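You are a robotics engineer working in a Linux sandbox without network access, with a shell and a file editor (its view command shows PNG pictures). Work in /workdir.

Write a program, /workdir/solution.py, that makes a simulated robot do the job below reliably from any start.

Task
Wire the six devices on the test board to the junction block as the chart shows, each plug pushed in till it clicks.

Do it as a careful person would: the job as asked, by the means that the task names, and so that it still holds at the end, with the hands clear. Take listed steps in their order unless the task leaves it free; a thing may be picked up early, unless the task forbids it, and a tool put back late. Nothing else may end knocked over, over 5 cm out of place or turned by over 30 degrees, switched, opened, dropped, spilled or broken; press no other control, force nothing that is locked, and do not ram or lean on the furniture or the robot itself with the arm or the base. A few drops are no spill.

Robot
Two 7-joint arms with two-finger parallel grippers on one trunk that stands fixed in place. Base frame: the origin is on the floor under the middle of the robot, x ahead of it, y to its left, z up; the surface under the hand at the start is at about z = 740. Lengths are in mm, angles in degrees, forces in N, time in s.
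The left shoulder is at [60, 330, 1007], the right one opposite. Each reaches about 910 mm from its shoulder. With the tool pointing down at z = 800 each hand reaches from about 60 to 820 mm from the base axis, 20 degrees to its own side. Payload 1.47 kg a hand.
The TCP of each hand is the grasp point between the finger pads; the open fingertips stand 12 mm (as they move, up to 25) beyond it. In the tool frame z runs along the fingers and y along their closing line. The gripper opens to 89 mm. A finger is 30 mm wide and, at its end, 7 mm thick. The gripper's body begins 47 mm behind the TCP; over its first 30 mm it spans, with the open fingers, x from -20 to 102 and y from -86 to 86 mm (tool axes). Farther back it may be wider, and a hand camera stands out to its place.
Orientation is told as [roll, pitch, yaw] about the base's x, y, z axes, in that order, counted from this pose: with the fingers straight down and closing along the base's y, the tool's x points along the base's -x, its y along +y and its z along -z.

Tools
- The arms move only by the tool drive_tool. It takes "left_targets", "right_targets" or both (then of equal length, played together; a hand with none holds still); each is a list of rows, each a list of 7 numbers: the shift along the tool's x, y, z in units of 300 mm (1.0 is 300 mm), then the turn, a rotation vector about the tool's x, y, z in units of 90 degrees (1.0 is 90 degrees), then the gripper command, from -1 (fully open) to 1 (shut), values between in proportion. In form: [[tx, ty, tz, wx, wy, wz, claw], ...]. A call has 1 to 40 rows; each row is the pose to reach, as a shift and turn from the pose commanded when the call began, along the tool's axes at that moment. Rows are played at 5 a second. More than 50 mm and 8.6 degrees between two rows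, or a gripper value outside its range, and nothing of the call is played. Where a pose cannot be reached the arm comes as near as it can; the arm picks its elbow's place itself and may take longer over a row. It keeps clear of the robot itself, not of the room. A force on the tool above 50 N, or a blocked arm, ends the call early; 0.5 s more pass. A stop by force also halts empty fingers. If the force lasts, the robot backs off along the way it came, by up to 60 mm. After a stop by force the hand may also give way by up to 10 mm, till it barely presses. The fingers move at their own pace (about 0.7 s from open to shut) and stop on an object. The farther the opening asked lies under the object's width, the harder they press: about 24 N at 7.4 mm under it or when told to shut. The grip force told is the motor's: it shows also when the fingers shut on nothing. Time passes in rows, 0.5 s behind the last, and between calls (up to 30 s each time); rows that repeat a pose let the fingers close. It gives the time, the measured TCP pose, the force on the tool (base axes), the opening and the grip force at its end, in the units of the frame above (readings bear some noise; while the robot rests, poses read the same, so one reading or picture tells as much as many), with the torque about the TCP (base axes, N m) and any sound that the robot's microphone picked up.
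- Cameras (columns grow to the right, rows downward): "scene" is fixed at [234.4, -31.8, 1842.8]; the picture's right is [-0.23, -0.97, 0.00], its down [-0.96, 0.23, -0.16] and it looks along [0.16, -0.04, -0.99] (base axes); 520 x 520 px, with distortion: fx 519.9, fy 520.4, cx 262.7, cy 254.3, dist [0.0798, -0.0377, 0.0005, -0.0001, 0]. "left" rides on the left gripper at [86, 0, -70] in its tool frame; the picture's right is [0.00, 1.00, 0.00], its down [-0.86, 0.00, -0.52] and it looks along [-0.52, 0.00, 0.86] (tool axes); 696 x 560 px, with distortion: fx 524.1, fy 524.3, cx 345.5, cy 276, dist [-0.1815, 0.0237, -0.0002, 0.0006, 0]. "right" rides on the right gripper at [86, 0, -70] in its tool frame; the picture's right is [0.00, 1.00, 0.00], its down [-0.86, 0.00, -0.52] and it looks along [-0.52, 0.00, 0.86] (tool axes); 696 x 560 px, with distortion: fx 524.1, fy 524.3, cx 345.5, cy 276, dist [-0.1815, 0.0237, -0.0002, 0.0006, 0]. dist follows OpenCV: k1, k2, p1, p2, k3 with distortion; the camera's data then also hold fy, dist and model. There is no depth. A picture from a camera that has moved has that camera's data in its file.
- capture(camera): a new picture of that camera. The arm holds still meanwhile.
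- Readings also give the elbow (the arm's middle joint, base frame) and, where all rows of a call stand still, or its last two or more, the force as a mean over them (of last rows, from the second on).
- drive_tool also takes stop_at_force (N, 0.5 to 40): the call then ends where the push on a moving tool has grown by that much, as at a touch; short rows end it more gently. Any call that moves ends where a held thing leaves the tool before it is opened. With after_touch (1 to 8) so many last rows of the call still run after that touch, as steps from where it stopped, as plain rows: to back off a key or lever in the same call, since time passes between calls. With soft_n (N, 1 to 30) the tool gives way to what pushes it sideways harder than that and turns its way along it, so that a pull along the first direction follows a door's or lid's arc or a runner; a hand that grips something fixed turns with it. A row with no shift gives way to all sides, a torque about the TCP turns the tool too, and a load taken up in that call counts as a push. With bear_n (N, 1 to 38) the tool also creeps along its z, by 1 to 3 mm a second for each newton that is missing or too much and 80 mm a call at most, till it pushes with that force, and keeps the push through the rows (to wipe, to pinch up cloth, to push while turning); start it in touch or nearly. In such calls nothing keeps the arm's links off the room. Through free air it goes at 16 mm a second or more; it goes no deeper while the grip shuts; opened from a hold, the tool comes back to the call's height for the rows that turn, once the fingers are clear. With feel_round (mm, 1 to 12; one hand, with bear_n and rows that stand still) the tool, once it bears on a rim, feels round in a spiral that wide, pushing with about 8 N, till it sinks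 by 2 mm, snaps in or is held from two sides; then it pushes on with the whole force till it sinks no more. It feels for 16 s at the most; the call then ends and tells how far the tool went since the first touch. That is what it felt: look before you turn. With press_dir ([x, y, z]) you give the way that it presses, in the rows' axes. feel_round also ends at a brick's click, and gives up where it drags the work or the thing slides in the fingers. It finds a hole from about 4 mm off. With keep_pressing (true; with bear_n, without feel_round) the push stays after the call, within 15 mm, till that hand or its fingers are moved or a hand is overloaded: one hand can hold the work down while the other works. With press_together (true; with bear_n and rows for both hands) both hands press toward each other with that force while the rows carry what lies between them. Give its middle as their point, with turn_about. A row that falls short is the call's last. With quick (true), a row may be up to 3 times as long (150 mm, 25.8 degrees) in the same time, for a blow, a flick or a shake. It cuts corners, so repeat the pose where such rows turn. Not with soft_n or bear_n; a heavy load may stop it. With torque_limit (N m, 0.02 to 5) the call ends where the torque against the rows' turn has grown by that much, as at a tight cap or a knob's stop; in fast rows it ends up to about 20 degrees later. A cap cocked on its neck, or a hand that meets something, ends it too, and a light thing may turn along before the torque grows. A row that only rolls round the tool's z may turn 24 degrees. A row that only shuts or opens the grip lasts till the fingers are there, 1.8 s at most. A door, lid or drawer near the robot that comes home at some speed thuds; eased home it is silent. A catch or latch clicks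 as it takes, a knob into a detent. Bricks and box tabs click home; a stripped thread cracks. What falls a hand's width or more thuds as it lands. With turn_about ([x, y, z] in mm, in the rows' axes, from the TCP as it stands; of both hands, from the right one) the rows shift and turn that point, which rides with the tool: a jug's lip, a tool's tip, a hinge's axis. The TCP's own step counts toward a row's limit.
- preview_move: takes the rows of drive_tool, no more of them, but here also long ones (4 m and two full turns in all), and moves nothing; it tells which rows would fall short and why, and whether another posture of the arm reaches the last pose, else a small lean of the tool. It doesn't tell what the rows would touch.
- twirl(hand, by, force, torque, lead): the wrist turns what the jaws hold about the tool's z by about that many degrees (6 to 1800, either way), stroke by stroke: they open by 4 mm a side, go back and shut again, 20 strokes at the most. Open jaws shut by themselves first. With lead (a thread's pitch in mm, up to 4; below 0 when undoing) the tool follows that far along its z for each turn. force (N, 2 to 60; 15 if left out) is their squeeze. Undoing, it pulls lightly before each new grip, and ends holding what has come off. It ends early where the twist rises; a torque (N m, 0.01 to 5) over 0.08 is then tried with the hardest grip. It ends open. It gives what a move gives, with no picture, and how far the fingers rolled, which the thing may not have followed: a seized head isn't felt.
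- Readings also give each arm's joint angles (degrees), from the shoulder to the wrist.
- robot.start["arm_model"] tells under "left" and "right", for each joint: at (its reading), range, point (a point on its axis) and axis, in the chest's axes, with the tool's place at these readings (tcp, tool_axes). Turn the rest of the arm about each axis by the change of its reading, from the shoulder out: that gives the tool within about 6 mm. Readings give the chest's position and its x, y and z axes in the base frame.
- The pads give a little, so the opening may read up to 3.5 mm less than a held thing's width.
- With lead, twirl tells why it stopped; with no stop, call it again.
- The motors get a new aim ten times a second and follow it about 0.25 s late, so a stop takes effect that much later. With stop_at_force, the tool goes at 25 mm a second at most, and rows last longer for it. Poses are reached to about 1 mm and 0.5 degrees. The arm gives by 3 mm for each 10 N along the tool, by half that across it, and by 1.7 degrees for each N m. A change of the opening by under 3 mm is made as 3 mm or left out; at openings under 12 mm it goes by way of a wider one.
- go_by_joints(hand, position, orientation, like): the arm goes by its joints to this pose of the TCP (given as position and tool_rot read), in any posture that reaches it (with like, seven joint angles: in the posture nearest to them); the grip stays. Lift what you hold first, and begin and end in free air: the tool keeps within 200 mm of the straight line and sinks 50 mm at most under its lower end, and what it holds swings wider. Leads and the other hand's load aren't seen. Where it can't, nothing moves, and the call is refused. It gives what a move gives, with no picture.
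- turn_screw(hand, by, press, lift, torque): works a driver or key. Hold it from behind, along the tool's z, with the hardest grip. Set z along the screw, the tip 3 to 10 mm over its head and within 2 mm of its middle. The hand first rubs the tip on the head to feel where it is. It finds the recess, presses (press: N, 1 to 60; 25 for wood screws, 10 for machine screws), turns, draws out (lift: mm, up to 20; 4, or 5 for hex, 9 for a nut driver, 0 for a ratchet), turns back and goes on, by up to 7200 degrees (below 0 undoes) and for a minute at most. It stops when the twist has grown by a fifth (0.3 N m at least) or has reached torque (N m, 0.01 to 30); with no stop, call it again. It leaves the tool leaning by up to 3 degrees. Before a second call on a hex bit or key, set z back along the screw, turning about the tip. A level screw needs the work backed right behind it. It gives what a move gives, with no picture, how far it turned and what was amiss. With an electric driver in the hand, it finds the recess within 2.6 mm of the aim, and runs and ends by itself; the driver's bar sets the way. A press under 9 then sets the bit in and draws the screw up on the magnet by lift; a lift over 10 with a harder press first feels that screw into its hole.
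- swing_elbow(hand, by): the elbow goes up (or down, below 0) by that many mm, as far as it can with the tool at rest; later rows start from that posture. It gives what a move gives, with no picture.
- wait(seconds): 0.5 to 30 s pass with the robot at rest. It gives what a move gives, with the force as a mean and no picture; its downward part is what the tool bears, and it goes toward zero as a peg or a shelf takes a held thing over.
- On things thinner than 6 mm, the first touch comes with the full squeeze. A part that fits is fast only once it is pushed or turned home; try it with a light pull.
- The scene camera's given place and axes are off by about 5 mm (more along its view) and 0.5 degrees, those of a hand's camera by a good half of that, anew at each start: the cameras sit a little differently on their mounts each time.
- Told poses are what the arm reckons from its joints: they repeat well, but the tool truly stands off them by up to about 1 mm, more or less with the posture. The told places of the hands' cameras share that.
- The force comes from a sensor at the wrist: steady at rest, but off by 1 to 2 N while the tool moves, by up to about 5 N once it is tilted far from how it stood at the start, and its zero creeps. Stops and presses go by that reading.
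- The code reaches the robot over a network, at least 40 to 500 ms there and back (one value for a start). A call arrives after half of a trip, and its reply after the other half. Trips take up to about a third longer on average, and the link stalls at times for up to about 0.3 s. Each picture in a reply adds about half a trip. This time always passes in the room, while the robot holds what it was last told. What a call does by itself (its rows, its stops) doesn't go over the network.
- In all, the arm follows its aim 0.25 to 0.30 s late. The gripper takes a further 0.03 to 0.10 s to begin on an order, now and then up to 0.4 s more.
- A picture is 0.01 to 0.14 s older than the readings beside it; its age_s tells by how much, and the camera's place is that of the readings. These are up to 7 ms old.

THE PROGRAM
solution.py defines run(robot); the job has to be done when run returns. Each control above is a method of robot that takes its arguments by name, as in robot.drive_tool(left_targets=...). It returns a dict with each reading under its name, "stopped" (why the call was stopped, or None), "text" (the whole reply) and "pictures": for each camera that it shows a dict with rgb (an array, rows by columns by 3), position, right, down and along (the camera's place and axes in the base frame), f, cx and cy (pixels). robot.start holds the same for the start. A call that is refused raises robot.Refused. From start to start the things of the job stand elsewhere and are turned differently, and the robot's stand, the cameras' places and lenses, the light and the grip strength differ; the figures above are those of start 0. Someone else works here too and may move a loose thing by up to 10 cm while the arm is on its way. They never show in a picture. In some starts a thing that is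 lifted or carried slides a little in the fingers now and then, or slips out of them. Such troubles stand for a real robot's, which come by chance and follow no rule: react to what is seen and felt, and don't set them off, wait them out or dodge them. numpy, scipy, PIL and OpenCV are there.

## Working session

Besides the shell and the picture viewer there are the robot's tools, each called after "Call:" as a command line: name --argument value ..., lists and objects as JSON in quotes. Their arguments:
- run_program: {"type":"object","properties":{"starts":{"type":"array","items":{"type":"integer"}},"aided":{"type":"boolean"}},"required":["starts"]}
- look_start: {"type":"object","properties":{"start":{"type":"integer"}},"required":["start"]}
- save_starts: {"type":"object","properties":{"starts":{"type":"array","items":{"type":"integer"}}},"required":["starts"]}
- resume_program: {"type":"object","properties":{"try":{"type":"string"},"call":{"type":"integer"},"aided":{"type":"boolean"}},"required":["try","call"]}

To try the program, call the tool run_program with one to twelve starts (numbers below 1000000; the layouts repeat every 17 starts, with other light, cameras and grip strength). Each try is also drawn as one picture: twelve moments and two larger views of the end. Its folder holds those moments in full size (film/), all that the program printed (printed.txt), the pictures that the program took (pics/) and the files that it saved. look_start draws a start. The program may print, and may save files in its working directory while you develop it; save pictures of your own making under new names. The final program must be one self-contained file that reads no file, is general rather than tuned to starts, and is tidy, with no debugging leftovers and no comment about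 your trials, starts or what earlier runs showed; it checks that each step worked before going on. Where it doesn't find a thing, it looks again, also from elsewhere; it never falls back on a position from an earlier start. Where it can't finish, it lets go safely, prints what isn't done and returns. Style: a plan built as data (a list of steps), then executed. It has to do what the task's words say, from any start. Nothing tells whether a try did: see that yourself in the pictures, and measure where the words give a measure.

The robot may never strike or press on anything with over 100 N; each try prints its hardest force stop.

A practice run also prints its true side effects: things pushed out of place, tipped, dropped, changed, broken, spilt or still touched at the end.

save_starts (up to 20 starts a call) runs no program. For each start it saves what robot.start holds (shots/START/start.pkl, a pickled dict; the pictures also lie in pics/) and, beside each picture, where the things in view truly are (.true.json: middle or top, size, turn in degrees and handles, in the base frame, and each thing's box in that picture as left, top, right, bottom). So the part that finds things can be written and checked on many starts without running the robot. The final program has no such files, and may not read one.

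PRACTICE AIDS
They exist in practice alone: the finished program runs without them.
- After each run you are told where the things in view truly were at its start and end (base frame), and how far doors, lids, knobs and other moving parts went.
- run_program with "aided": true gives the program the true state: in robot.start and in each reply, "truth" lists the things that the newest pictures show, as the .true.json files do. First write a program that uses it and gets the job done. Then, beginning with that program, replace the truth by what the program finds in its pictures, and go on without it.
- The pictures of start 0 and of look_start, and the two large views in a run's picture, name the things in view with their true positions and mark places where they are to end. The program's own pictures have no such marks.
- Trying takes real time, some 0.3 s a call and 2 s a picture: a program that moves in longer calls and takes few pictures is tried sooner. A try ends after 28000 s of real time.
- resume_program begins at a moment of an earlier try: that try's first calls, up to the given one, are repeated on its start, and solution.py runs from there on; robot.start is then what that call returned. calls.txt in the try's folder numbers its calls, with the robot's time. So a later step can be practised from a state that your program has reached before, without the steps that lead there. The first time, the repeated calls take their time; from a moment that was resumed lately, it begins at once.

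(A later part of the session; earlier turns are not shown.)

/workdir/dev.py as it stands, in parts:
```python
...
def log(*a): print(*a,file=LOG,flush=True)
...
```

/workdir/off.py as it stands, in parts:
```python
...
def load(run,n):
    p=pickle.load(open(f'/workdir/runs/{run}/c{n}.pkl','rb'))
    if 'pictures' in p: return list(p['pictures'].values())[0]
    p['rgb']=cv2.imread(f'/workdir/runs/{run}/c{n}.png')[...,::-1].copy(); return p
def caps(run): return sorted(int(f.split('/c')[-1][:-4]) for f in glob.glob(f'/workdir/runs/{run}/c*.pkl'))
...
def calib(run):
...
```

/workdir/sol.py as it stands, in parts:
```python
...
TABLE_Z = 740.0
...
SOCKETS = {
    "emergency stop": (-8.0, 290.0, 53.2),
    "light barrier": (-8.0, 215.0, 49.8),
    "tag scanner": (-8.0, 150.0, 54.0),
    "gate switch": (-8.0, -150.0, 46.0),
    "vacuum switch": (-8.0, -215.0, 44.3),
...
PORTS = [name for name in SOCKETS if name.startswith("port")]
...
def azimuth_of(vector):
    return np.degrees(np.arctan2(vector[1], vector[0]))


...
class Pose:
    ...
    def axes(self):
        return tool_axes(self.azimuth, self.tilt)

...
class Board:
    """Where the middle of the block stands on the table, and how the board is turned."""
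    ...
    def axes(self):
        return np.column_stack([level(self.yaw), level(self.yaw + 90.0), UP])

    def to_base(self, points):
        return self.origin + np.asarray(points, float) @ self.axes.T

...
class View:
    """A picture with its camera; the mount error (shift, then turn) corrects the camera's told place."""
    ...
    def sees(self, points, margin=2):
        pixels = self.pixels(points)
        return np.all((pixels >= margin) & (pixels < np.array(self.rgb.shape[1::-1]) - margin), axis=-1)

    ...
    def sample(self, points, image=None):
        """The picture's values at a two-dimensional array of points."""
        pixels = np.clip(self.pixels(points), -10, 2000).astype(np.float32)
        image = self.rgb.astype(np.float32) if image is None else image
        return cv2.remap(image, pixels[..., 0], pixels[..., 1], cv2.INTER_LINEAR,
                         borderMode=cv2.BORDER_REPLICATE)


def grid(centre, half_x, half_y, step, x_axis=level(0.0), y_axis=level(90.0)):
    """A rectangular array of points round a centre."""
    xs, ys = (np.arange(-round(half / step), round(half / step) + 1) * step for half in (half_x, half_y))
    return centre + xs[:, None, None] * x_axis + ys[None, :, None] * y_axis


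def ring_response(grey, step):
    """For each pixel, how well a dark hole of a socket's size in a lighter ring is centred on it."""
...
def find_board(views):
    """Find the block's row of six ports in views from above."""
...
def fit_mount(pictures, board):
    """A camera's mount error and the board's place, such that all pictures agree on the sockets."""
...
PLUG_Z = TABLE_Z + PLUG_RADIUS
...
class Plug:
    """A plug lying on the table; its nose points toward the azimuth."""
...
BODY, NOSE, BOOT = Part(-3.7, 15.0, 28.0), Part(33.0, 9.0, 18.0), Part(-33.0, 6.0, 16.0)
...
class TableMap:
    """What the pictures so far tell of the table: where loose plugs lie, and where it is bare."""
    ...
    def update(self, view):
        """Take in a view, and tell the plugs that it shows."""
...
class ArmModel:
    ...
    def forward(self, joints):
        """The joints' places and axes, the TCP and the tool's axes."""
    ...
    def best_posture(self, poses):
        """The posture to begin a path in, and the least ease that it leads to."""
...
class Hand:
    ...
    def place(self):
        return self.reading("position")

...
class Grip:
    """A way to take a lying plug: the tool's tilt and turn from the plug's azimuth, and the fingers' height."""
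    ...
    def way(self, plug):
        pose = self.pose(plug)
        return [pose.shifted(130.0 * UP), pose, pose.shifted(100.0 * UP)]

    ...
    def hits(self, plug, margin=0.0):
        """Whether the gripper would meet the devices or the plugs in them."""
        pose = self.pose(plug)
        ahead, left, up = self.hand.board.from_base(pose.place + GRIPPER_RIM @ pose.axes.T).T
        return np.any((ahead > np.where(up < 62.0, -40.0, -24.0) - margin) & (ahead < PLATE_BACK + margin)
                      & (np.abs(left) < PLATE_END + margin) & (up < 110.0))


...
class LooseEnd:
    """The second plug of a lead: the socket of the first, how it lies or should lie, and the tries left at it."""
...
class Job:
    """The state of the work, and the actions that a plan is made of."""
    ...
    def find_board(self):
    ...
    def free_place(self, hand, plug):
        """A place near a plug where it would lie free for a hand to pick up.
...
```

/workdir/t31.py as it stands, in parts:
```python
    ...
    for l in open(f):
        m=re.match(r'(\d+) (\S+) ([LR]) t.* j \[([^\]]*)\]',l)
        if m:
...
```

View /workdir/tmp/a.png

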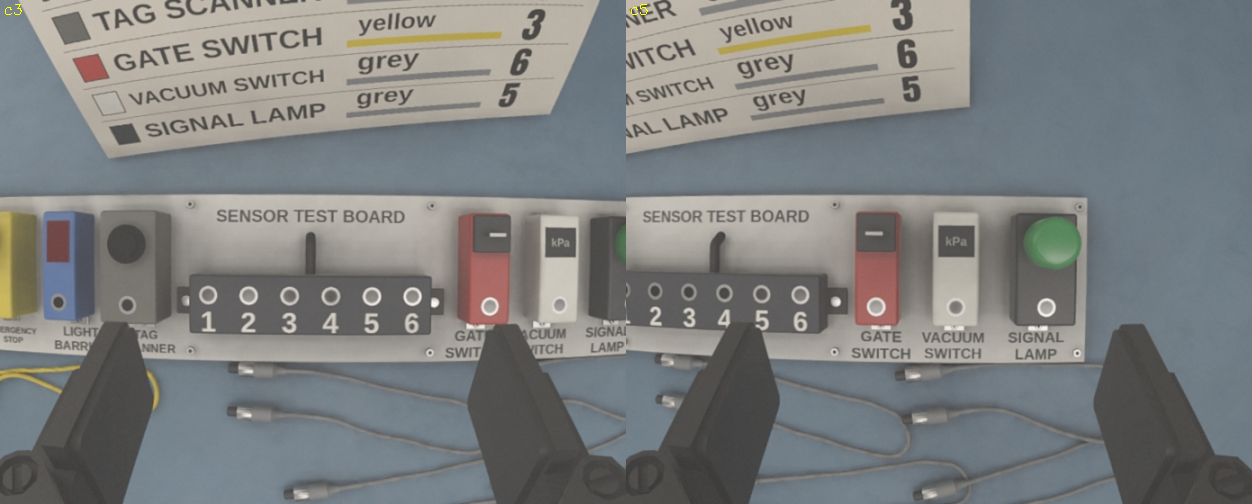

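```bash
cd /workdir; export OMP_NUM_THREADS=1; cat runs/023_start57/pics/004_right.json | tr -d ' \n' | cut -c1-500; echo; cat > t36.py <<'E'
# board finder scores
import sys,glob,json,os
from off import *; from sol import *
def pic_json(f):
    j=json.load(open(f[:-4]+'.json')); p={k:(np.array(v) if isinstance(v,list) else v) for k,v in j.items()}
    p['rgb']=cv2.imread(f)[...,::-1].copy(); return p
def first_pics():
    for d in sorted(glob.glob('runs/0[12]*')):
        run=d.split('/')[1]
        if run[:3] in('013','015','016','017','020','022','024'):
            for c in caps(run)[:3]:
                p=load(run,c)
                if p['who'].startswith('find_board'): yield run,c,p
        if run[:3]=='023':
            f=sorted(f for f in glob.glob(d+'/pics/*.png') if '/000_' not in f)[0]
            yield run,0,pic_json(f)
if __name__=='__main__':
  for run,c,p in first_pics():
    view=View(p)
    points = grid(np.array([570.0, 0.0, TABLE_Z + 40]), 200, 500, 1.0)
    response = ndimage.maximum_filter(ring_response(view.sample(points).mean(axis=-1), 1.0) * view.sees(points, 10),3)
    offsets = Board(np.zeros(3), 0).to_base([SOCKETS[port] for port in PORTS])
    scores = np.array([np.roll(response, -np.round(offset[:2]).astype(int), axis=(0, 1)) for offset in offsets])
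    score = (np.mean(scores, axis=0) + np.min(scores, axis=0)) / 2
    s=np.unravel_index(score.argmax(), score.shape); best=score[s]; o=points[s][:2]; ind=scores[:,s[0],s[1]]
    score[:,max(s[1]-10,0):s[1]+10]=0
    print(run[4:],c,o,'%.2f second %.2f'%(best,score.max()),ind)
E
timeout 500 python3 t36.py 2>&1 | cut -c1-110 | sort -k6 | head -70
```

```text
{"position":[561.8,-1.6,1154.8],"right":[0.0008,-1.0,-0.0005],"down":[-1.0,-0.0008,0.0055],"along":[-0.0055,0.0005,-1.0],"f":524.1,"cx":345.5,"cy":276.0,"fy":524.3,"dist":[-0.1815,0.0237,-0.0002,0.0006,0],"model":"radial","age_s":0.047}

start56 0 [ 569. -101.] 0.83 second 0.67 [0.94 0.96 0.96 0.96 0.94 0.75]
start42 3 [ 513. -149.] 0.88 second 0.58 [0.86 0.88 0.91 0.91 0.91 0.92]
start44 3 [ 515. -103.] 0.89 second 0.57 [0.92 0.88 0.88 0.91 0.92 0.93]
start59 0 [ 518. -150.] 0.90 second 0.69 [0.88 0.91 0.92 0.93 0.91 0.92]
start30 3 [ 519. -100.] 0.92 second 0.60 [0.94 0.92 0.93 0.93 0.92 0.92]
start22 3 [ 568. -100.] 0.93 second 0.55 [0.94 0.92 0.92 0.94 0.94 0.95]
start36 3 [ 565. -148.] 0.94 second 0.67 [0.94 0.95 0.93 0.96 0.95 0.94]
start58 0 [ 564. -149.] 0.94 second 0.67 [0.96 0.96 0.95 0.94 0.94 0.95]
start53 0 [ 567. -154.] 0.95 second 0.70 [0.94 0.96 0.96 0.97 0.96 0.94]
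start19 3 [ 565. -148.] 0.95 second 0.70 [0.96 0.96 0.96 0.96 0.95 0.94]
start24 3 [ 564. -155.] 0.95 second 0.71 [0.95 0.97 0.96 0.95 0.96 0.95]
start0 3 [ 566. -148.] 0.95 second 0.71 [0.96 0.97 0.97 0.97 0.94 0.95]
start51 0 [ 571. -152.] 0.95 second 0.72 [0.97 0.94 0.97 0.97 0.97 0.96]
start45 3 [ 565. -149.] 0.96 second 0.67 [0.96 0.95 0.97 0.97 0.96 0.97]
start28 3 [ 568. -155.] 0.96 second 0.68 [0.95 0.96 0.97 0.96 0.97 0.95]
start17 3 [ 564. -148.] 0.96 second 0.68 [0.97 0.96 0.96 0.97 0.97 0.97]
start0 3 [ 566. -148.] 0.96 second 0.69 [0.96 0.97 0.97 0.96 0.95 0.96]
start7 3 [ 566. -152.] 0.96 second 0.69 [0.96 0.97 0.97 0.97 0.97 0.96]
start2 3 [ 573. -150.] 0.96 second 0.69 [0.96 0.98 0.97 0.96 0.96 0.96]
start2 3 [ 573. -150.] 0.96 second 0.69 [0.96 0.98 0.97 0.96 0.96 0.96]
start7 3 [ 566. -152.] 0.96 second 0.70 [0.96 0.96 0.97 0.97 0.96 0.95]
start31 3 [ 567. -146.] 0.96 second 0.70 [0.97 0.97 0.97 0.96 0.96 0.96]
start7 3 [ 566. -152.] 0.96 second 0.71 [0.96 0.97 0.97 0.97 0.96 0.96]
start34 3 [ 567. -150.] 0.96 second 0.71 [0.97 0.96 0.97 0.97 0.95 0.96]
start57 3 [521.  33.] 0.45 second 0.40 [0.22 0.41 0.87 0.93 0.95 0.76]
start57 0 [521.  33.] 0.45 second 0.41 [0.22 0.48 0.88 0.91 0.94 0.67]
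start57 5 [522. -41.] 0.57 second 0.42 [0.43 0.9  0.94 0.94 0.48 0.53]
start50 0 [619. -47.] 0.95 second 0.49 [0.95 0.96 0.96 0.95 0.95 0.94]
start26 3 [666. -47.] 0.93 second 0.50 [0.94 0.92 0.92 0.94 0.95 0.94]
start32 3 [518.   2.] 0.82 second 0.51 [0.75 0.86 0.93 0.94 0.87 0.9 ]
start33 3 [618. -49.] 0.95 second 0.51 [0.95 0.96 0.95 0.96 0.96 0.97]
start23 3 [513.   0.] 0.87 second 0.52 [0.92 0.84 0.93 0.96 0.9  0.85]
start1 3 [515.   4.] 0.90 second 0.52 [0.92 0.88 0.92 0.92 0.91 0.9 ]
start40 3 [521.  -1.] 0.91 second 0.52 [0.93 0.89 0.94 0.92 0.9  0.92]
start43 3 [664. -51.] 0.93 second 0.52 [0.93 0.94 0.95 0.94 0.92 0.93]
start35 3 [517.   0.] 0.85 second 0.53 [0.89 0.82 0.89 0.93 0.87 0.86]
start1 3 [515.   4.] 0.88 second 0.53 [0.9  0.86 0.92 0.92 0.89 0.89]
start52 0 [517.  -5.] 0.89 second 0.53 [0.9  0.88 0.93 0.94 0.9  0.87]
start10 3 [515. -97.] 0.91 second 0.53 [0.94 0.91 0.91 0.89 0.93 0.91]
start10 3 [515. -97.] 0.91 second 0.53 [0.95 0.9  0.92 0.9  0.93 0.92]
start1 3 [515.   3.] 0.88 second 0.54 [0.92 0.86 0.91 0.94 0.92 0.88]
start55 0 [615.  51.] 0.94 second 0.54 [0.93 0.96 0.97 0.96 0.95 0.96]
start49 3 [519.  -2.] 0.90 second 0.54 [0.94 0.91 0.94 0.94 0.89 0.89]
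start4 3 [618.  50.] 0.96 second 0.54 [0.96 0.95 0.96 0.97 0.96 0.95]
start10 3 [515. -97.] 0.90 second 0.55 [0.94 0.9  0.91 0.88 0.93 0.9 ]
start21 3 [618.  50.] 0.94 second 0.55 [0.95 0.96 0.96 0.95 0.94 0.96]
start37 3 [568.  -5.] 0.97 second 0.55 [0.97 0.97 0.96 0.97 0.97 0.97]
start3 3 [569.   0.] 0.95 second 0.56 [0.94 0.95 0.96 0.96 0.96 0.96]
start3 3 [569.   0.] 0.95 second 0.56 [0.95 0.95 0.96 0.96 0.96 0.96]
start3 3 [569.   0.] 0.95 second 0.56 [0.95 0.95 0.96 0.96 0.96 0.96]
start38 3 [618.  50.] 0.96 second 0.56 [0.95 0.97 0.96 0.97 0.97 0.97]
start29 3 [567.   0.] 0.94 second 0.56 [0.96 0.92 0.96 0.97 0.95 0.95]
start54 0 [567.  -1.] 0.94 second 0.56 [0.96 0.96 0.95 0.94 0.93 0.94]
start5 3 [568. -97.] 0.97 second 0.59 [0.97 0.97 0.97 0.97 0.97 0.96]
```

```bash
cd /workdir; export OMP_NUM_THREADS=1; cat > t37.py <<'E'
from off import *; from sol import *; from t36 import pic_json
run='024_start57'
for c in (3,5):
    p=load(run,c); view=View(p); print(p['position'],p['f'],p['fy'],p['cx'],p['cy'],p['dist'])
    points = grid(np.array([520.0, 0.0, TABLE_Z + 40]), 30, 330, .5)
    r=ring_response(view.sample(points).mean(axis=-1), .5)* view.sees(points, 10)
    for i,j in np.argwhere((r==ndimage.maximum_filter(r,21))&(r>.7)): print(points[i,j,:2],round(r[i,j],2),end=' | ')
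    print()
ps=[load(run,c) for c in caps(run)[:14]]
for y in (0,-34):
  b=Board(np.array([519.,y,740]),0)
  for cam in('right','left'):
    try:
        m,b2=fit_mount([p for p in ps if p['who'].startswith('calibrate') and p['cam']==cam],b); print(y,cam,m,b2)
    except Trouble as e: print(y,cam,e)
E
python3 t37.py; for r in 022_start40 022_start49 020_start32; do python3 -c "
from off import *
m,b=calib('$r'); print(m,b)"; done
```

```text
[ 561.6   -1.  1155.1] 524.1 524.3 345.5 276.0 [-0.18  0.02 -0.    0.    0.  ]
[ 511.5 -211. ] 0.94 | [ 511.5 -148. ] 0.93 | [512.5 149.5] 0.98 | [513.5 212.5] 0.97 | [520.5 -83. ] 0.97 | [521. -50.] 0.97 | [521. -17.] 0.98 | [521.   15.5] 0.97 | [521.5  48.5] 0.96 | [521.5  81.5] 0.97 | 
[ 561.8 -199.3 1154.9] 524.1 524.3 345.5 276.0 [-0.18  0.02 -0.    0.    0.  ]
[ 512.5 -288.5] 0.93 | [ 512.5 -215.5] 0.96 | [ 513.  -151.5] 0.92 | [522.  -89.5] 0.96 | [522. -57.] 0.98 | [522. -24.] 0.98 | [522.5   9. ] 0.96 | [522.5  41.5] 0.96 | 
0 right [  0.19   0.58 -12.43  -0.14  -0.06  -0.21] Board(origin=array([518.85,  -0.51, 739.53]), yaw=np.float64(-0.10523956880575933))
0 left [-0.84  1.33  1.37 -0.14  0.13  0.11] Board(origin=array([518.06,  -0.62, 740.16]), yaw=np.float64(-0.010036714480518785))
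-34 right [ -0.15   0.89 -12.38  -0.09   0.05   0.  ] Board(origin=array([519.14, -34.64, 739.46]), yaw=np.float64(-0.2979722011662707))
-34 left [-0.77  1.66  1.47 -0.07  0.12  0.16] Board(origin=array([517.95, -34.64, 740.  ]), yaw=np.float64(-0.06534760879345533))
{'scene': array([0., 0., 0., 0., 0., 0.]), 'right': array([-0.33,  1.99, -4.06, -0.07,  0.08,  0.25]), 'left': array([-0.84,  0.02, -6.96,  0.1 , -0.  , -0.1 ])} Board(origin=array([517.88,  -0.84, 739.4 ]), yaw=np.float64(-0.058529133539470715))
{'scene': array([0., 0., 0., 0., 0., 0.]), 'right': array([-0.62,  1.98,  2.5 , -0.06, -0.2 , -0.11]), 'left': array([ 0.79,  0.53,  0.77,  0.12, -0.47, -0.02])} Board(origin=array([517.92,   0.77, 740.66]), yaw=np.float64(0.10839305666787744))
{'scene': array([0., 0., 0., 0., 0., 0.]), 'right': array([-1.19,  0.71, -6.8 ,  0.1 ,  0.27,  0.14]), 'left': array([-0.16,  2.68, -2.75, -0.05, -0.03, -0.05])} Board(origin=array([518.37,   1.35, 739.78]), yaw=np.float64(0.1112919238930843))
```

View /workdir/runs/023_start55/film.png

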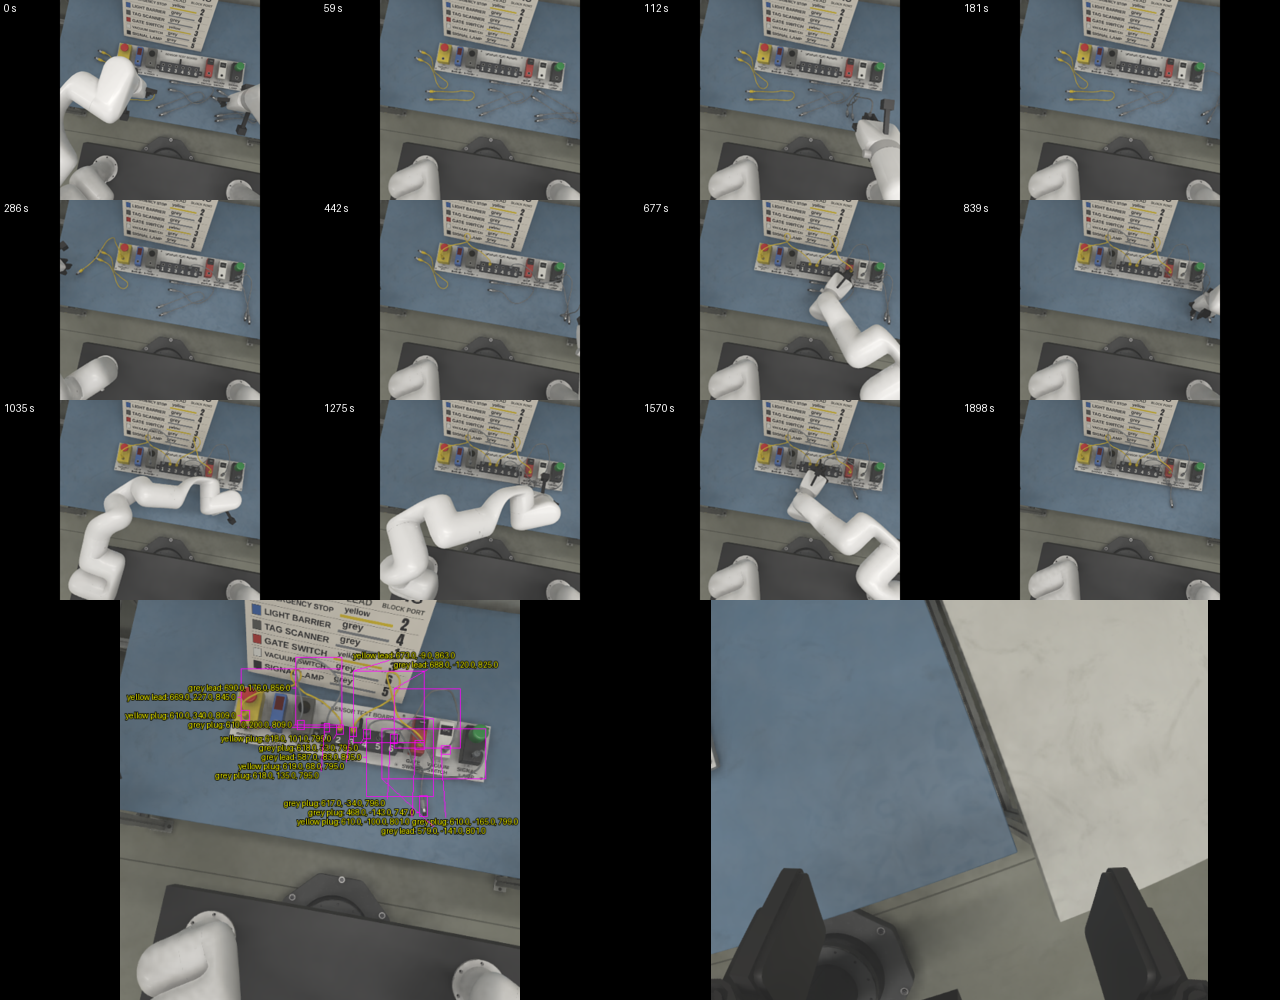

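```bash
cd /workdir; export OMP_NUM_THREADS=1; awk '$2>780 && $2<1330 && $4=="capture"{printf "%s:%d ",$1,$2}' runs/023_start55/calls.txt; echo; ls runs/023_start55/pics/*.png | sed 's/.*\///; s/.png//' | awk -F_ '$1>470 && $1<860' | sort -n | tr '\n' ' '; echo; cat mkjob.py; cat mont.py; awk 'NR>395 && NR<410' runs/023_start55/calls.txt | tr '\n' ';'
```

```text
440:799 442:802 445:807 447:810 450:815 463:836 476:865 489:887 491:891 495:899 502:915 509:932 514:944 516:947 519:952 521:955 535:992 549:1016 562:1044 575:1073 578:1076 591:1103 604:1125 608:1134 624:1165 628:1172 644:1202 657:1230 670:1251 683:1273 686:1276 699:1297 702:1300 715:1320 718:1323 
476_left 491_left 493_left 496_right 498_right 501_right 514_right 528_right 542_left 544_left 548_right 557_right 567_right 574_left 576_left 579_right 581_right 596_right 610_left 624_left 637_left 640_left 654_left 667_left 671_right 688_left 692_right 708_left 722_left 735_left 748_left 752_left 765_left 768_left 781_left 784_left 798_left 801_right 803_right 805_right 808_left 810_left 825_right 839_left 842_left 855_left 859_right 
# mkjob.py run : prints code that rebuilds a calibrated Job for resume experiments
from off import *; import sys
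m,b=calib(sys.argv[1])
print(f'''
def ready_job(robot):
    job=Job(robot); job.board=Board(np.array({b.origin.tolist()}),{float(b.yaw)}); job.table=TableMap(job.board)
    for h,m in zip(job.hands,{[m['left'].tolist(),m['right'].tolist()]}): h.board=job.board; h.mount_error=np.array(m)
    job.links={{l.device:l for l in [Link('emergency stop','yellow','port 2'),Link('light barrier','grey','port 4'),Link('tag scanner','grey','port 1'),Link('gate switch','yellow','port 3'),Link('vacuum switch','grey','port 6'),Link('signal lamp','grey','port 5')]}}
    return job
''')
import sys,cv2,numpy as np
# mont.py cols scale files...
n=int(sys.argv[1]); sc=float(sys.argv[2]); ims=[]
for f in sys.argv[3:]:
    im=cv2.imread(f); o=np.zeros((560,696,3),np.uint8); k=min(696/im.shape[1],560/im.shape[0]); im=cv2.resize(im,None,fx=k,fy=k,interpolation=cv2.INTER_AREA)[:560,:696]; o[:im.shape[0],:im.shape[1]]=im
    o=(255*(o/255.)**.75).astype(np.uint8)
    o=cv2.resize(o,None,fx=sc,fy=sc,interpolation=cv2.INTER_AREA); cv2.putText(o,f.split('/')[-1][:-4],(3,14),0,.5,(0,255,255),1); ims.append(o)
while len(ims)%n: ims.append(ims[0]*0)
cv2.imwrite('/workdir/tmp/a.png',np.vstack([np.hstack(ims[i:i+n]) for i in range(0,len(ims),n)]))
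396 719.6 s drive_tool;397 720.7 s drive_tool;398 722.3 s drive_tool;399 726.8 s drive_tool;400 730.2 s drive_tool;401 731.8 s drive_tool;402 735.1 s drive_tool;403 739.5 s drive_tool;404 740.3 s drive_tool;405 742.4 s drive_tool;406 742.4 s capture;407 745.2 s drive_tool;408 746.4 s drive_tool;409 748.0 s drive_tool;
```

```bash
cd /workdir; export OMP_NUM_THREADS=1; P=runs/023_start55/pics; python3 mont.py 4 0.48 $P/501_right.png $P/514_right.png $P/542_left.png $P/544_left.png $P/548_right.png $P/557_right.png $P/579_right.png $P/581_right.png $P/596_right.png $P/624_left.png $P/637_left.png $P/654_left.png $P/688_left.png $P/708_left.png $P/735_left.png $P/765_left.png
```

```text
(no output)
```

View /workdir/tmp/a.png

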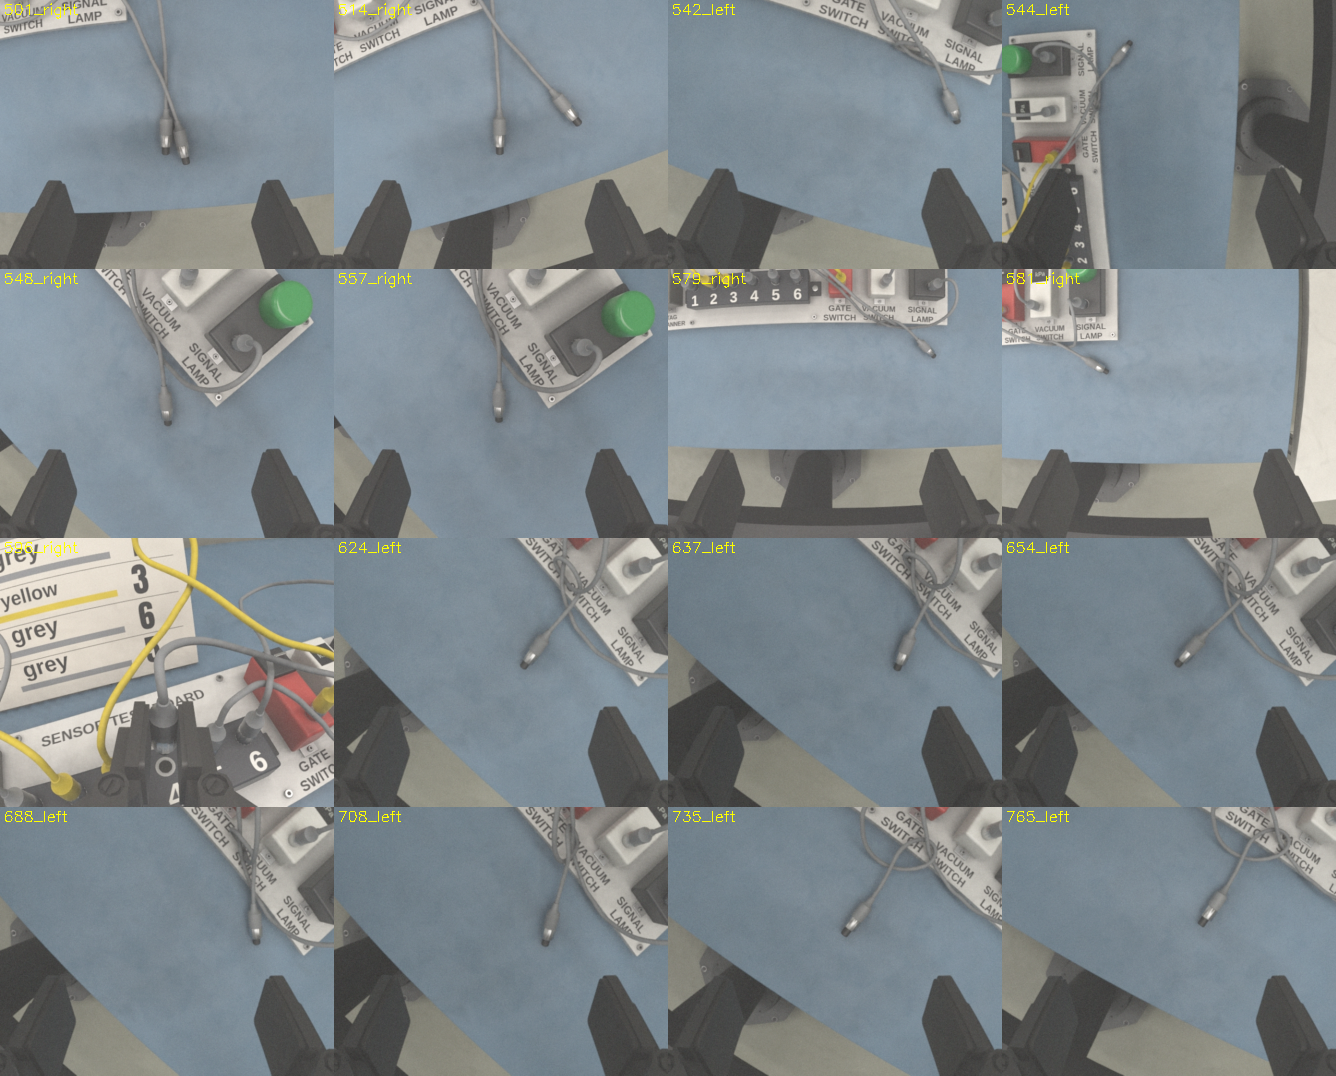

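```bash
cd /workdir; export OMP_NUM_THREADS=1; awk 'NR>=484 && NR<=610{printf "%s:%d%s ",$1,$2,substr($4,1,1)}' runs/023_start55/calls.txt; echo; cat > t38.py <<'E'
from off import *; from sol import *; from t36 import pic_json
import sys,os
run=sys.argv[1]; fs=sorted([f for f in glob.glob(f'runs/{run}/pics/*.png') if '/000_' not in f],key=lambda f:int(f.split('/')[-1].split('_')[0]))
ps=[pic_json(f) for f in fs[:12]]; b=find_board([View(ps[0])]); m={}
m['right'],b=fit_mount(ps[1:5],b); m['left'],b=fit_mount(ps[5:9],b); print(b,m)
for f in fs:
    n,cam=f.split('/')[-1][:-4].split('_')
    if int(sys.argv[2])<=int(n)<=int(sys.argv[3]):
        v=View(pic_json(f),m[cam]); T=TableMap(b); print(n,cam,v.place.round(),round(azimuth_of(-v.axes[:,1])),[(p.middle[:2].round(),round(p.azimuth)) for p in T.update(v)])
E
python3 t38.py 023_start55 491 770 | sed 's/array//g' | cut -c1-130
```

```text
484:878d 485:880d 486:883g 487:886g 488:887d 489:887c 490:891g 491:891c 492:894g 493:897g 494:899d 495:899c 496:902g 497:904g 498:909d 499:912g 500:914g 501:915d 502:915c 503:919g 504:920g 505:925d 506:928g 507:931g 508:932d 509:932c 510:935g 511:937g 512:941d 513:944g 514:944c 515:947g 516:947c 517:950g 518:952g 519:952c 520:955g 521:955c 522:960g 523:962d 524:966d 525:967d 526:971d 527:972d 528:976d 529:979d 530:981d 531:984d 532:989d 533:989d 534:991d 535:992c 536:994d 537:995d 538:997d 539:998d 540:999d 541:1001d 542:1002d 543:1003d 544:1005d 545:1007d 546:1011g 547:1015g 548:1016d 549:1016c 550:1023d 551:1026d 552:1027d 553:1028d 554:1030d 555:1031d 556:1034d 557:1035d 558:1036d 559:1038d 560:1042g 561:1044d 562:1044c 563:1052d 564:1055d 565:1056d 566:1057d 567:1058d 568:1060d 569:1063d 570:1064d 571:1065d 572:1067d 573:1071g 574:1073d 575:1073c 576:1075g 577:1076d 578:1076c 579:1083d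 580:1086d 581:1086d 582:1087d 583:1089d 584:1091d 585:1094d 586:1095d 587:1096d 588:1098d 589:1102g 590:1103d 591:1103c 592:1107d 593:1110d 594:1111d 595:1112d 596:1113d 597:1116d 598:1119d 599:1120d 600:1121d 601:1122d 602:1124g 603:1125d 604:1125c 605:1129g 606:1132g 607:1134d 608:1134c 609:1137g 610:1140g 
Board(origin=([617.72,  50.87, 738.67]), yaw=np.float64(-0.07619563247041702)) {'right': ([ 1.56, -2.3 , -2.94, -0.26,  0.01,  0.3
491 left [ 529.  473. 1169.] 0 []
493 left [ 498.  192. 1169.] 0 []
496 right [ 505.  -92. 1172.] 0 [(([ 415., -337.]), -172), (([ 428., -320.]), 177)]
498 right [ 534. -369. 1172.] 0 [(([ 416., -335.]), -170), (([ 429., -318.]), 176)]
501 right [ 484. -322. 1024.] -4 [(([ 416., -336.]), -171), (([ 429., -319.]), 176)]
514 right [ 474. -278. 1024.] -19 [(([ 424., -337.]), -157), (([ 421., -258.]), 161)]
528 right [562.  52. 967.] -21 [(([741., -45.]), 157)]
542 left [ 493. -109. 1021.] 19 []
544 left [ 446. -200. 1139.] -90 [(([ 515., -245.]), -131)]
548 right [ 551. -201. 1023.] 49 [(([ 514., -245.]), -125)]
557 right [ 545. -200. 1024.] 54 [(([ 513., -245.]), -126)]
567 right [ 548. -200. 1024.] 54 [(([ 514., -245.]), -125)]
574 left [ 528.  473. 1169.] 0 []
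576 left [ 498.  192. 1169.] 0 []
579 right [ 504.  -88. 1173.] 0 [(([ 515., -246.]), -132)]
581 right [ 534. -370. 1173.] 0 [(([ 513., -245.]), -121)]
596 right [561.  53. 967.] -21 []
610 left [ 536. -138. 1022.] 35 [(([ 509., -194.]), -147)]
624 left [ 479. -117. 1021.] 48 [(([ 491., -168.]), -168)]
637 left [ 472.  -95. 1021.] 42 [(([ 503., -177.]), -159)]
640 left [ 548. -157. 1021.] 20 [(([ 503., -175.]), -153)]
654 left [ 480. -118. 1021.] 48 [(([ 481., -158.]), -174)]
667 left [ 473.  -81. 1020.] 39 [(([ 535., -209.]), -129)]
671 right [ 571. -164. 1024.] 51 [(([ 532., -209.]), -120)]
688 left [ 480. -117. 1021.] 48 [(([ 533., -212.]), -124)]
692 right [ 565. -165. 1024.] 55 [(([ 531., -213.]), -119)]
708 left [ 478. -117. 1021.] 48 [(([ 500., -184.]), -146)]
722 left [ 480. -118. 1020.] 48 [(([ 469., -148.]), -166)]
735 left [ 467.  -74. 1021.] 36 [(([ 462., -113.]), 178)]
748 left [ 452.  -49. 1021.] 27 [(([ 476., -111.]), 175)]
752 left [ 526. -114. 1020.] -5 [(([ 476., -111.]), 175)]
765 left [ 457.  -58. 1022.] 30 [(([ 470., -111.]), 175)]
768 left [ 520. -113. 1021.] -5 [(([ 470., -111.]), 176)]
```

```bash
cd /workdir; python3 - <<'E'
import glob,re
side={'signal lamp':'right','vacuum switch':'right','gate switch':'right','emergency stop':'left','tag scanner':'left','light barrier':'left'}
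tot=0
for f in sorted(glob.glob('tmp/02[02]_*.ev')):
    L=open(f).read().split('\n')
    idx=[i for i,l in enumerate(L) if l.startswith('CHOOSE')]
    for a,b in zip(idx,idx[1:]+[len(L)]):
        m=re.match(r'CHOOSE ([a-z ]+?) (left|right) \[(.*?)\].*\] (-?\d+) (-?\d+) (\d+)',L[a]); tot+=1
        if side[m[1]]!=m[2]:
            print(f[4:-3],m[1][:5],m[3],m[4],'cost',m[5],' '.join(x[:5] if not x.startswith('FOUND') else ('-' if 'None' in x else 'h' if 'True_' in x else '.') for x in L[a+1:b] if x))
print(tot)
E
```

```text
020_start29 gate  446.1 320.7 142 cost -24 . - - - - TROUB AGAIN . .
020_start29 tag s  451.4 -258.5 -142 cost -9 . TROUB
020_start29 tag s  451.7 -250.1 -142 cost 20 . SHIFT . h SHIFT .
020_start30 tag s 320.2 114.6 -142 cost -67 . . .
020_start31 gate  546.2 259.2 138 cost 37 h SHIFT . . . SHIFT TROUB . SHIFT TROUB . SHIFT TROUB AGAIN - - - - TROUB AGAIN .
020_start31 tag s  453.1 -134.  -142 cost -29 . SHIFT . .
020_start33 tag s  496.  -252.7 -142 cost -14 . . .
020_start35 gate  485.2 455.  138 cost 16 . . .
020_start37 gate  542.6 395.5 146 cost 74 h SHIFT . . SHIFT .
020_start37 tag s 440.5  27.7 -142 cost -52 . h SHIFT .
020_start42 signa 282.5 -32.1 146 cost -22 . h SHIFT .
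020_start42 gate  393.8 137.  142 cost 18 h SHIFT . .
020_start42 tag s  336.1 -328.7 -142 cost -36 . .
022_start38 gate  595.9 475.8 142 cost 29 h SHIFT . .
022_start38 light  421.4 -327.  -142 cost 30 . SHIFT . - - - - TROUB AGAIN . .
022_start40 signa 286.3  -8.7 142 cost -40 . .
022_start40 vacuu  260.1 -171.2 146 cost -56 . .
022_start40 gate  404.8 342.2 142 cost 91 h SHIFT . h h SHIFT .
022_start40 light  406. -196. -142 cost -13 . .
022_start43 gate  464.8 336.4 142 cost -19 . .
022_start43 tag s  541.1 -265.8 -146 cost -9 . . .
022_start44 gate  491.6 380.  142 cost 31 . .
022_start44 light  405.8 -270.4 -142 cost -15 . . .
022_start45 gate  521.7 236.8 142 cost 60 h SHIFT . .
022_start49 gate   404.  -159.8 130 cost -50 . h SHIFT .
98
```

```bash
cd /workdir; export OMP_NUM_THREADS=1; cat > t39.py <<'E'
from off import *; from sol import *
class R: start=pickle.load(open('shots/4/start.pkl','rb'))
job=Job(R); b=Board(np.array([617.7,50.9,738.7]),0); job.board=b; job.table=TableMap(b); job.table.bare[:]=True
for h in job.hands: h.board=b
L=job.hands[0]; plug=Plug(np.array([514,-245,PLUG_Z]),-125,'grey'); job.loose_end=LooseEnd('port 4',plug)
place=job.free_place(L,plug); print(place, np.degrees(L.arm.limits).round())
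for h,part,tilt,turn in product(job.hands,(BODY,),(0.,20.),(180.,0.)):
    g=Grip(h,part,tilt,turn,5); way=g.way(plug)+g.way(place); j,e=h.arm.best_posture(way); pts,_,tcp,_=h.arm.forward(j)
    print(h.side,tilt,turn,g.hits(plug),round(way[0].azimuth),round(way[-1].azimuth),round(e,1),np.degrees(j).round(),'miss',(tcp-way[0].place).round(1),'wrist',np.linalg.norm(pts[5]-pts[0]).round())
E
python3 t39.py; grep -h "out of reach" runs/02[02]_*/log.txt | cut -c1-260 | head; grep -h REFUSED runs/02[02]_*/log.txt | cut -d' ' -f2- | cut -c1-200 | sort | uniq -c | sort -rn | head -5
```

```text
Plug(middle=array([ 433.69, -170.46,  747.5 ]), azimuth=np.float64(-132.0), colour='grey', score=0.0) [[-175. -116. -175.   -3. -175.  -95. -175.]
 [ 175.  118.  175.  181.  175.  178.  175.]]
left 0.0 180.0 True 55 48 -71.5 [  42.   86.  138.   23. -133.  111.  114.] miss [-7.4 21.  -0.8] wrist 649.0
left 0.0 0.0 False -125 -132 -74.0 [ 40.  72.  62.  25. -58.  95. -63.] miss [-14.5  17.6   1. ] wrist 649.0
left 20.0 180.0 False 55 48 -248.2 [  57.   78.  132.    6. -150.  112.  110.] miss [-18.6  54.2   6.1] wrist 642.0
left 20.0 0.0 False -125 -132 20.0 [ 43.  64.   4.  33.  16.  80. -82.] miss [-0.  0. -0.] wrist 646.0
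right 0.0 180.0 True 55 48 20.0 [ 10.   4.   1. 125.  -0.  51. -44.] miss [-0. -0.  0.] wrist 411.0
right 0.0 0.0 False -125 -132 18.1 [ 12.   4.  -1. 125.   0.  51. 136.] miss [-0.  0.  0.] wrist 411.0
right 20.0 180.0 False 55 48 20.0 [  5.  -4.   1. 138.  26.  36. -70.] miss [ 0. -0. -0.] wrist 352.0
right 20.0 0.0 False -125 -132 16.4 [ 47.  19. -33. 107.  -3.  72. 140.] miss [-0. -0.  0.] wrist 483.0
222 lay_and_plug_in<begin R t397/654 [ 292.6  302.2 1005.9] [  0   1 132] F [ 0.2 -0.1  0. ] w 14.4 j [ 72  57  -6  24   5 100 116] ['right hand out of reach, approached as far as the arm can: row 12 (row 12: the arm is stretched; short by 12.0 mm and 6.0 degr
TROUBLE the right hand did not arrive (out of reach)
     13 swing<prepare go_by_joints REFUSED it found no way there; nothing moved
```

```bash
cd /workdir; export OMP_NUM_THREADS=1; cat > t40.py <<'E'
from off import *; from sol import *; import re,collections
class R: start=pickle.load(open('shots/4/start.pkl','rb'))
L=Job(R).hands[0]
for a in (20,25,30,35,40,45,50,60,70): print(a,np.linalg.norm(np.subtract(*L.arm.forward(np.radians([0,40,0,a,0,50,0]))[0][[5,0]])).round(),end='; ')
print(); S=collections.defaultdict(list)
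for f in glob.glob('runs/02[02]_*/log.txt'):
    for l in open(f):
        m=re.search(r' j \[([^\]]*)\]',l)
        if m:
            j=list(map(int,m[1].split()))
            if j[3]<55: S[l.split()[1]].append(j[3])
for k,v in S.items(): print(k,len(v),sorted(v)[:8])
E
python3 t40.py
```

```text
20 649.0; 25 649.0; 30 648.0; 35 645.0; 40 642.0; 45 637.0; 50 631.0; 60 615.0; 70 595.0; 
take<lift 3 [45, 54, 54]
grip<shut_on 1 [54]
swing<swing_to 1 [43]
bring<look_for 1 [43]
lay_and_plug_in<begin 1 [24]
```

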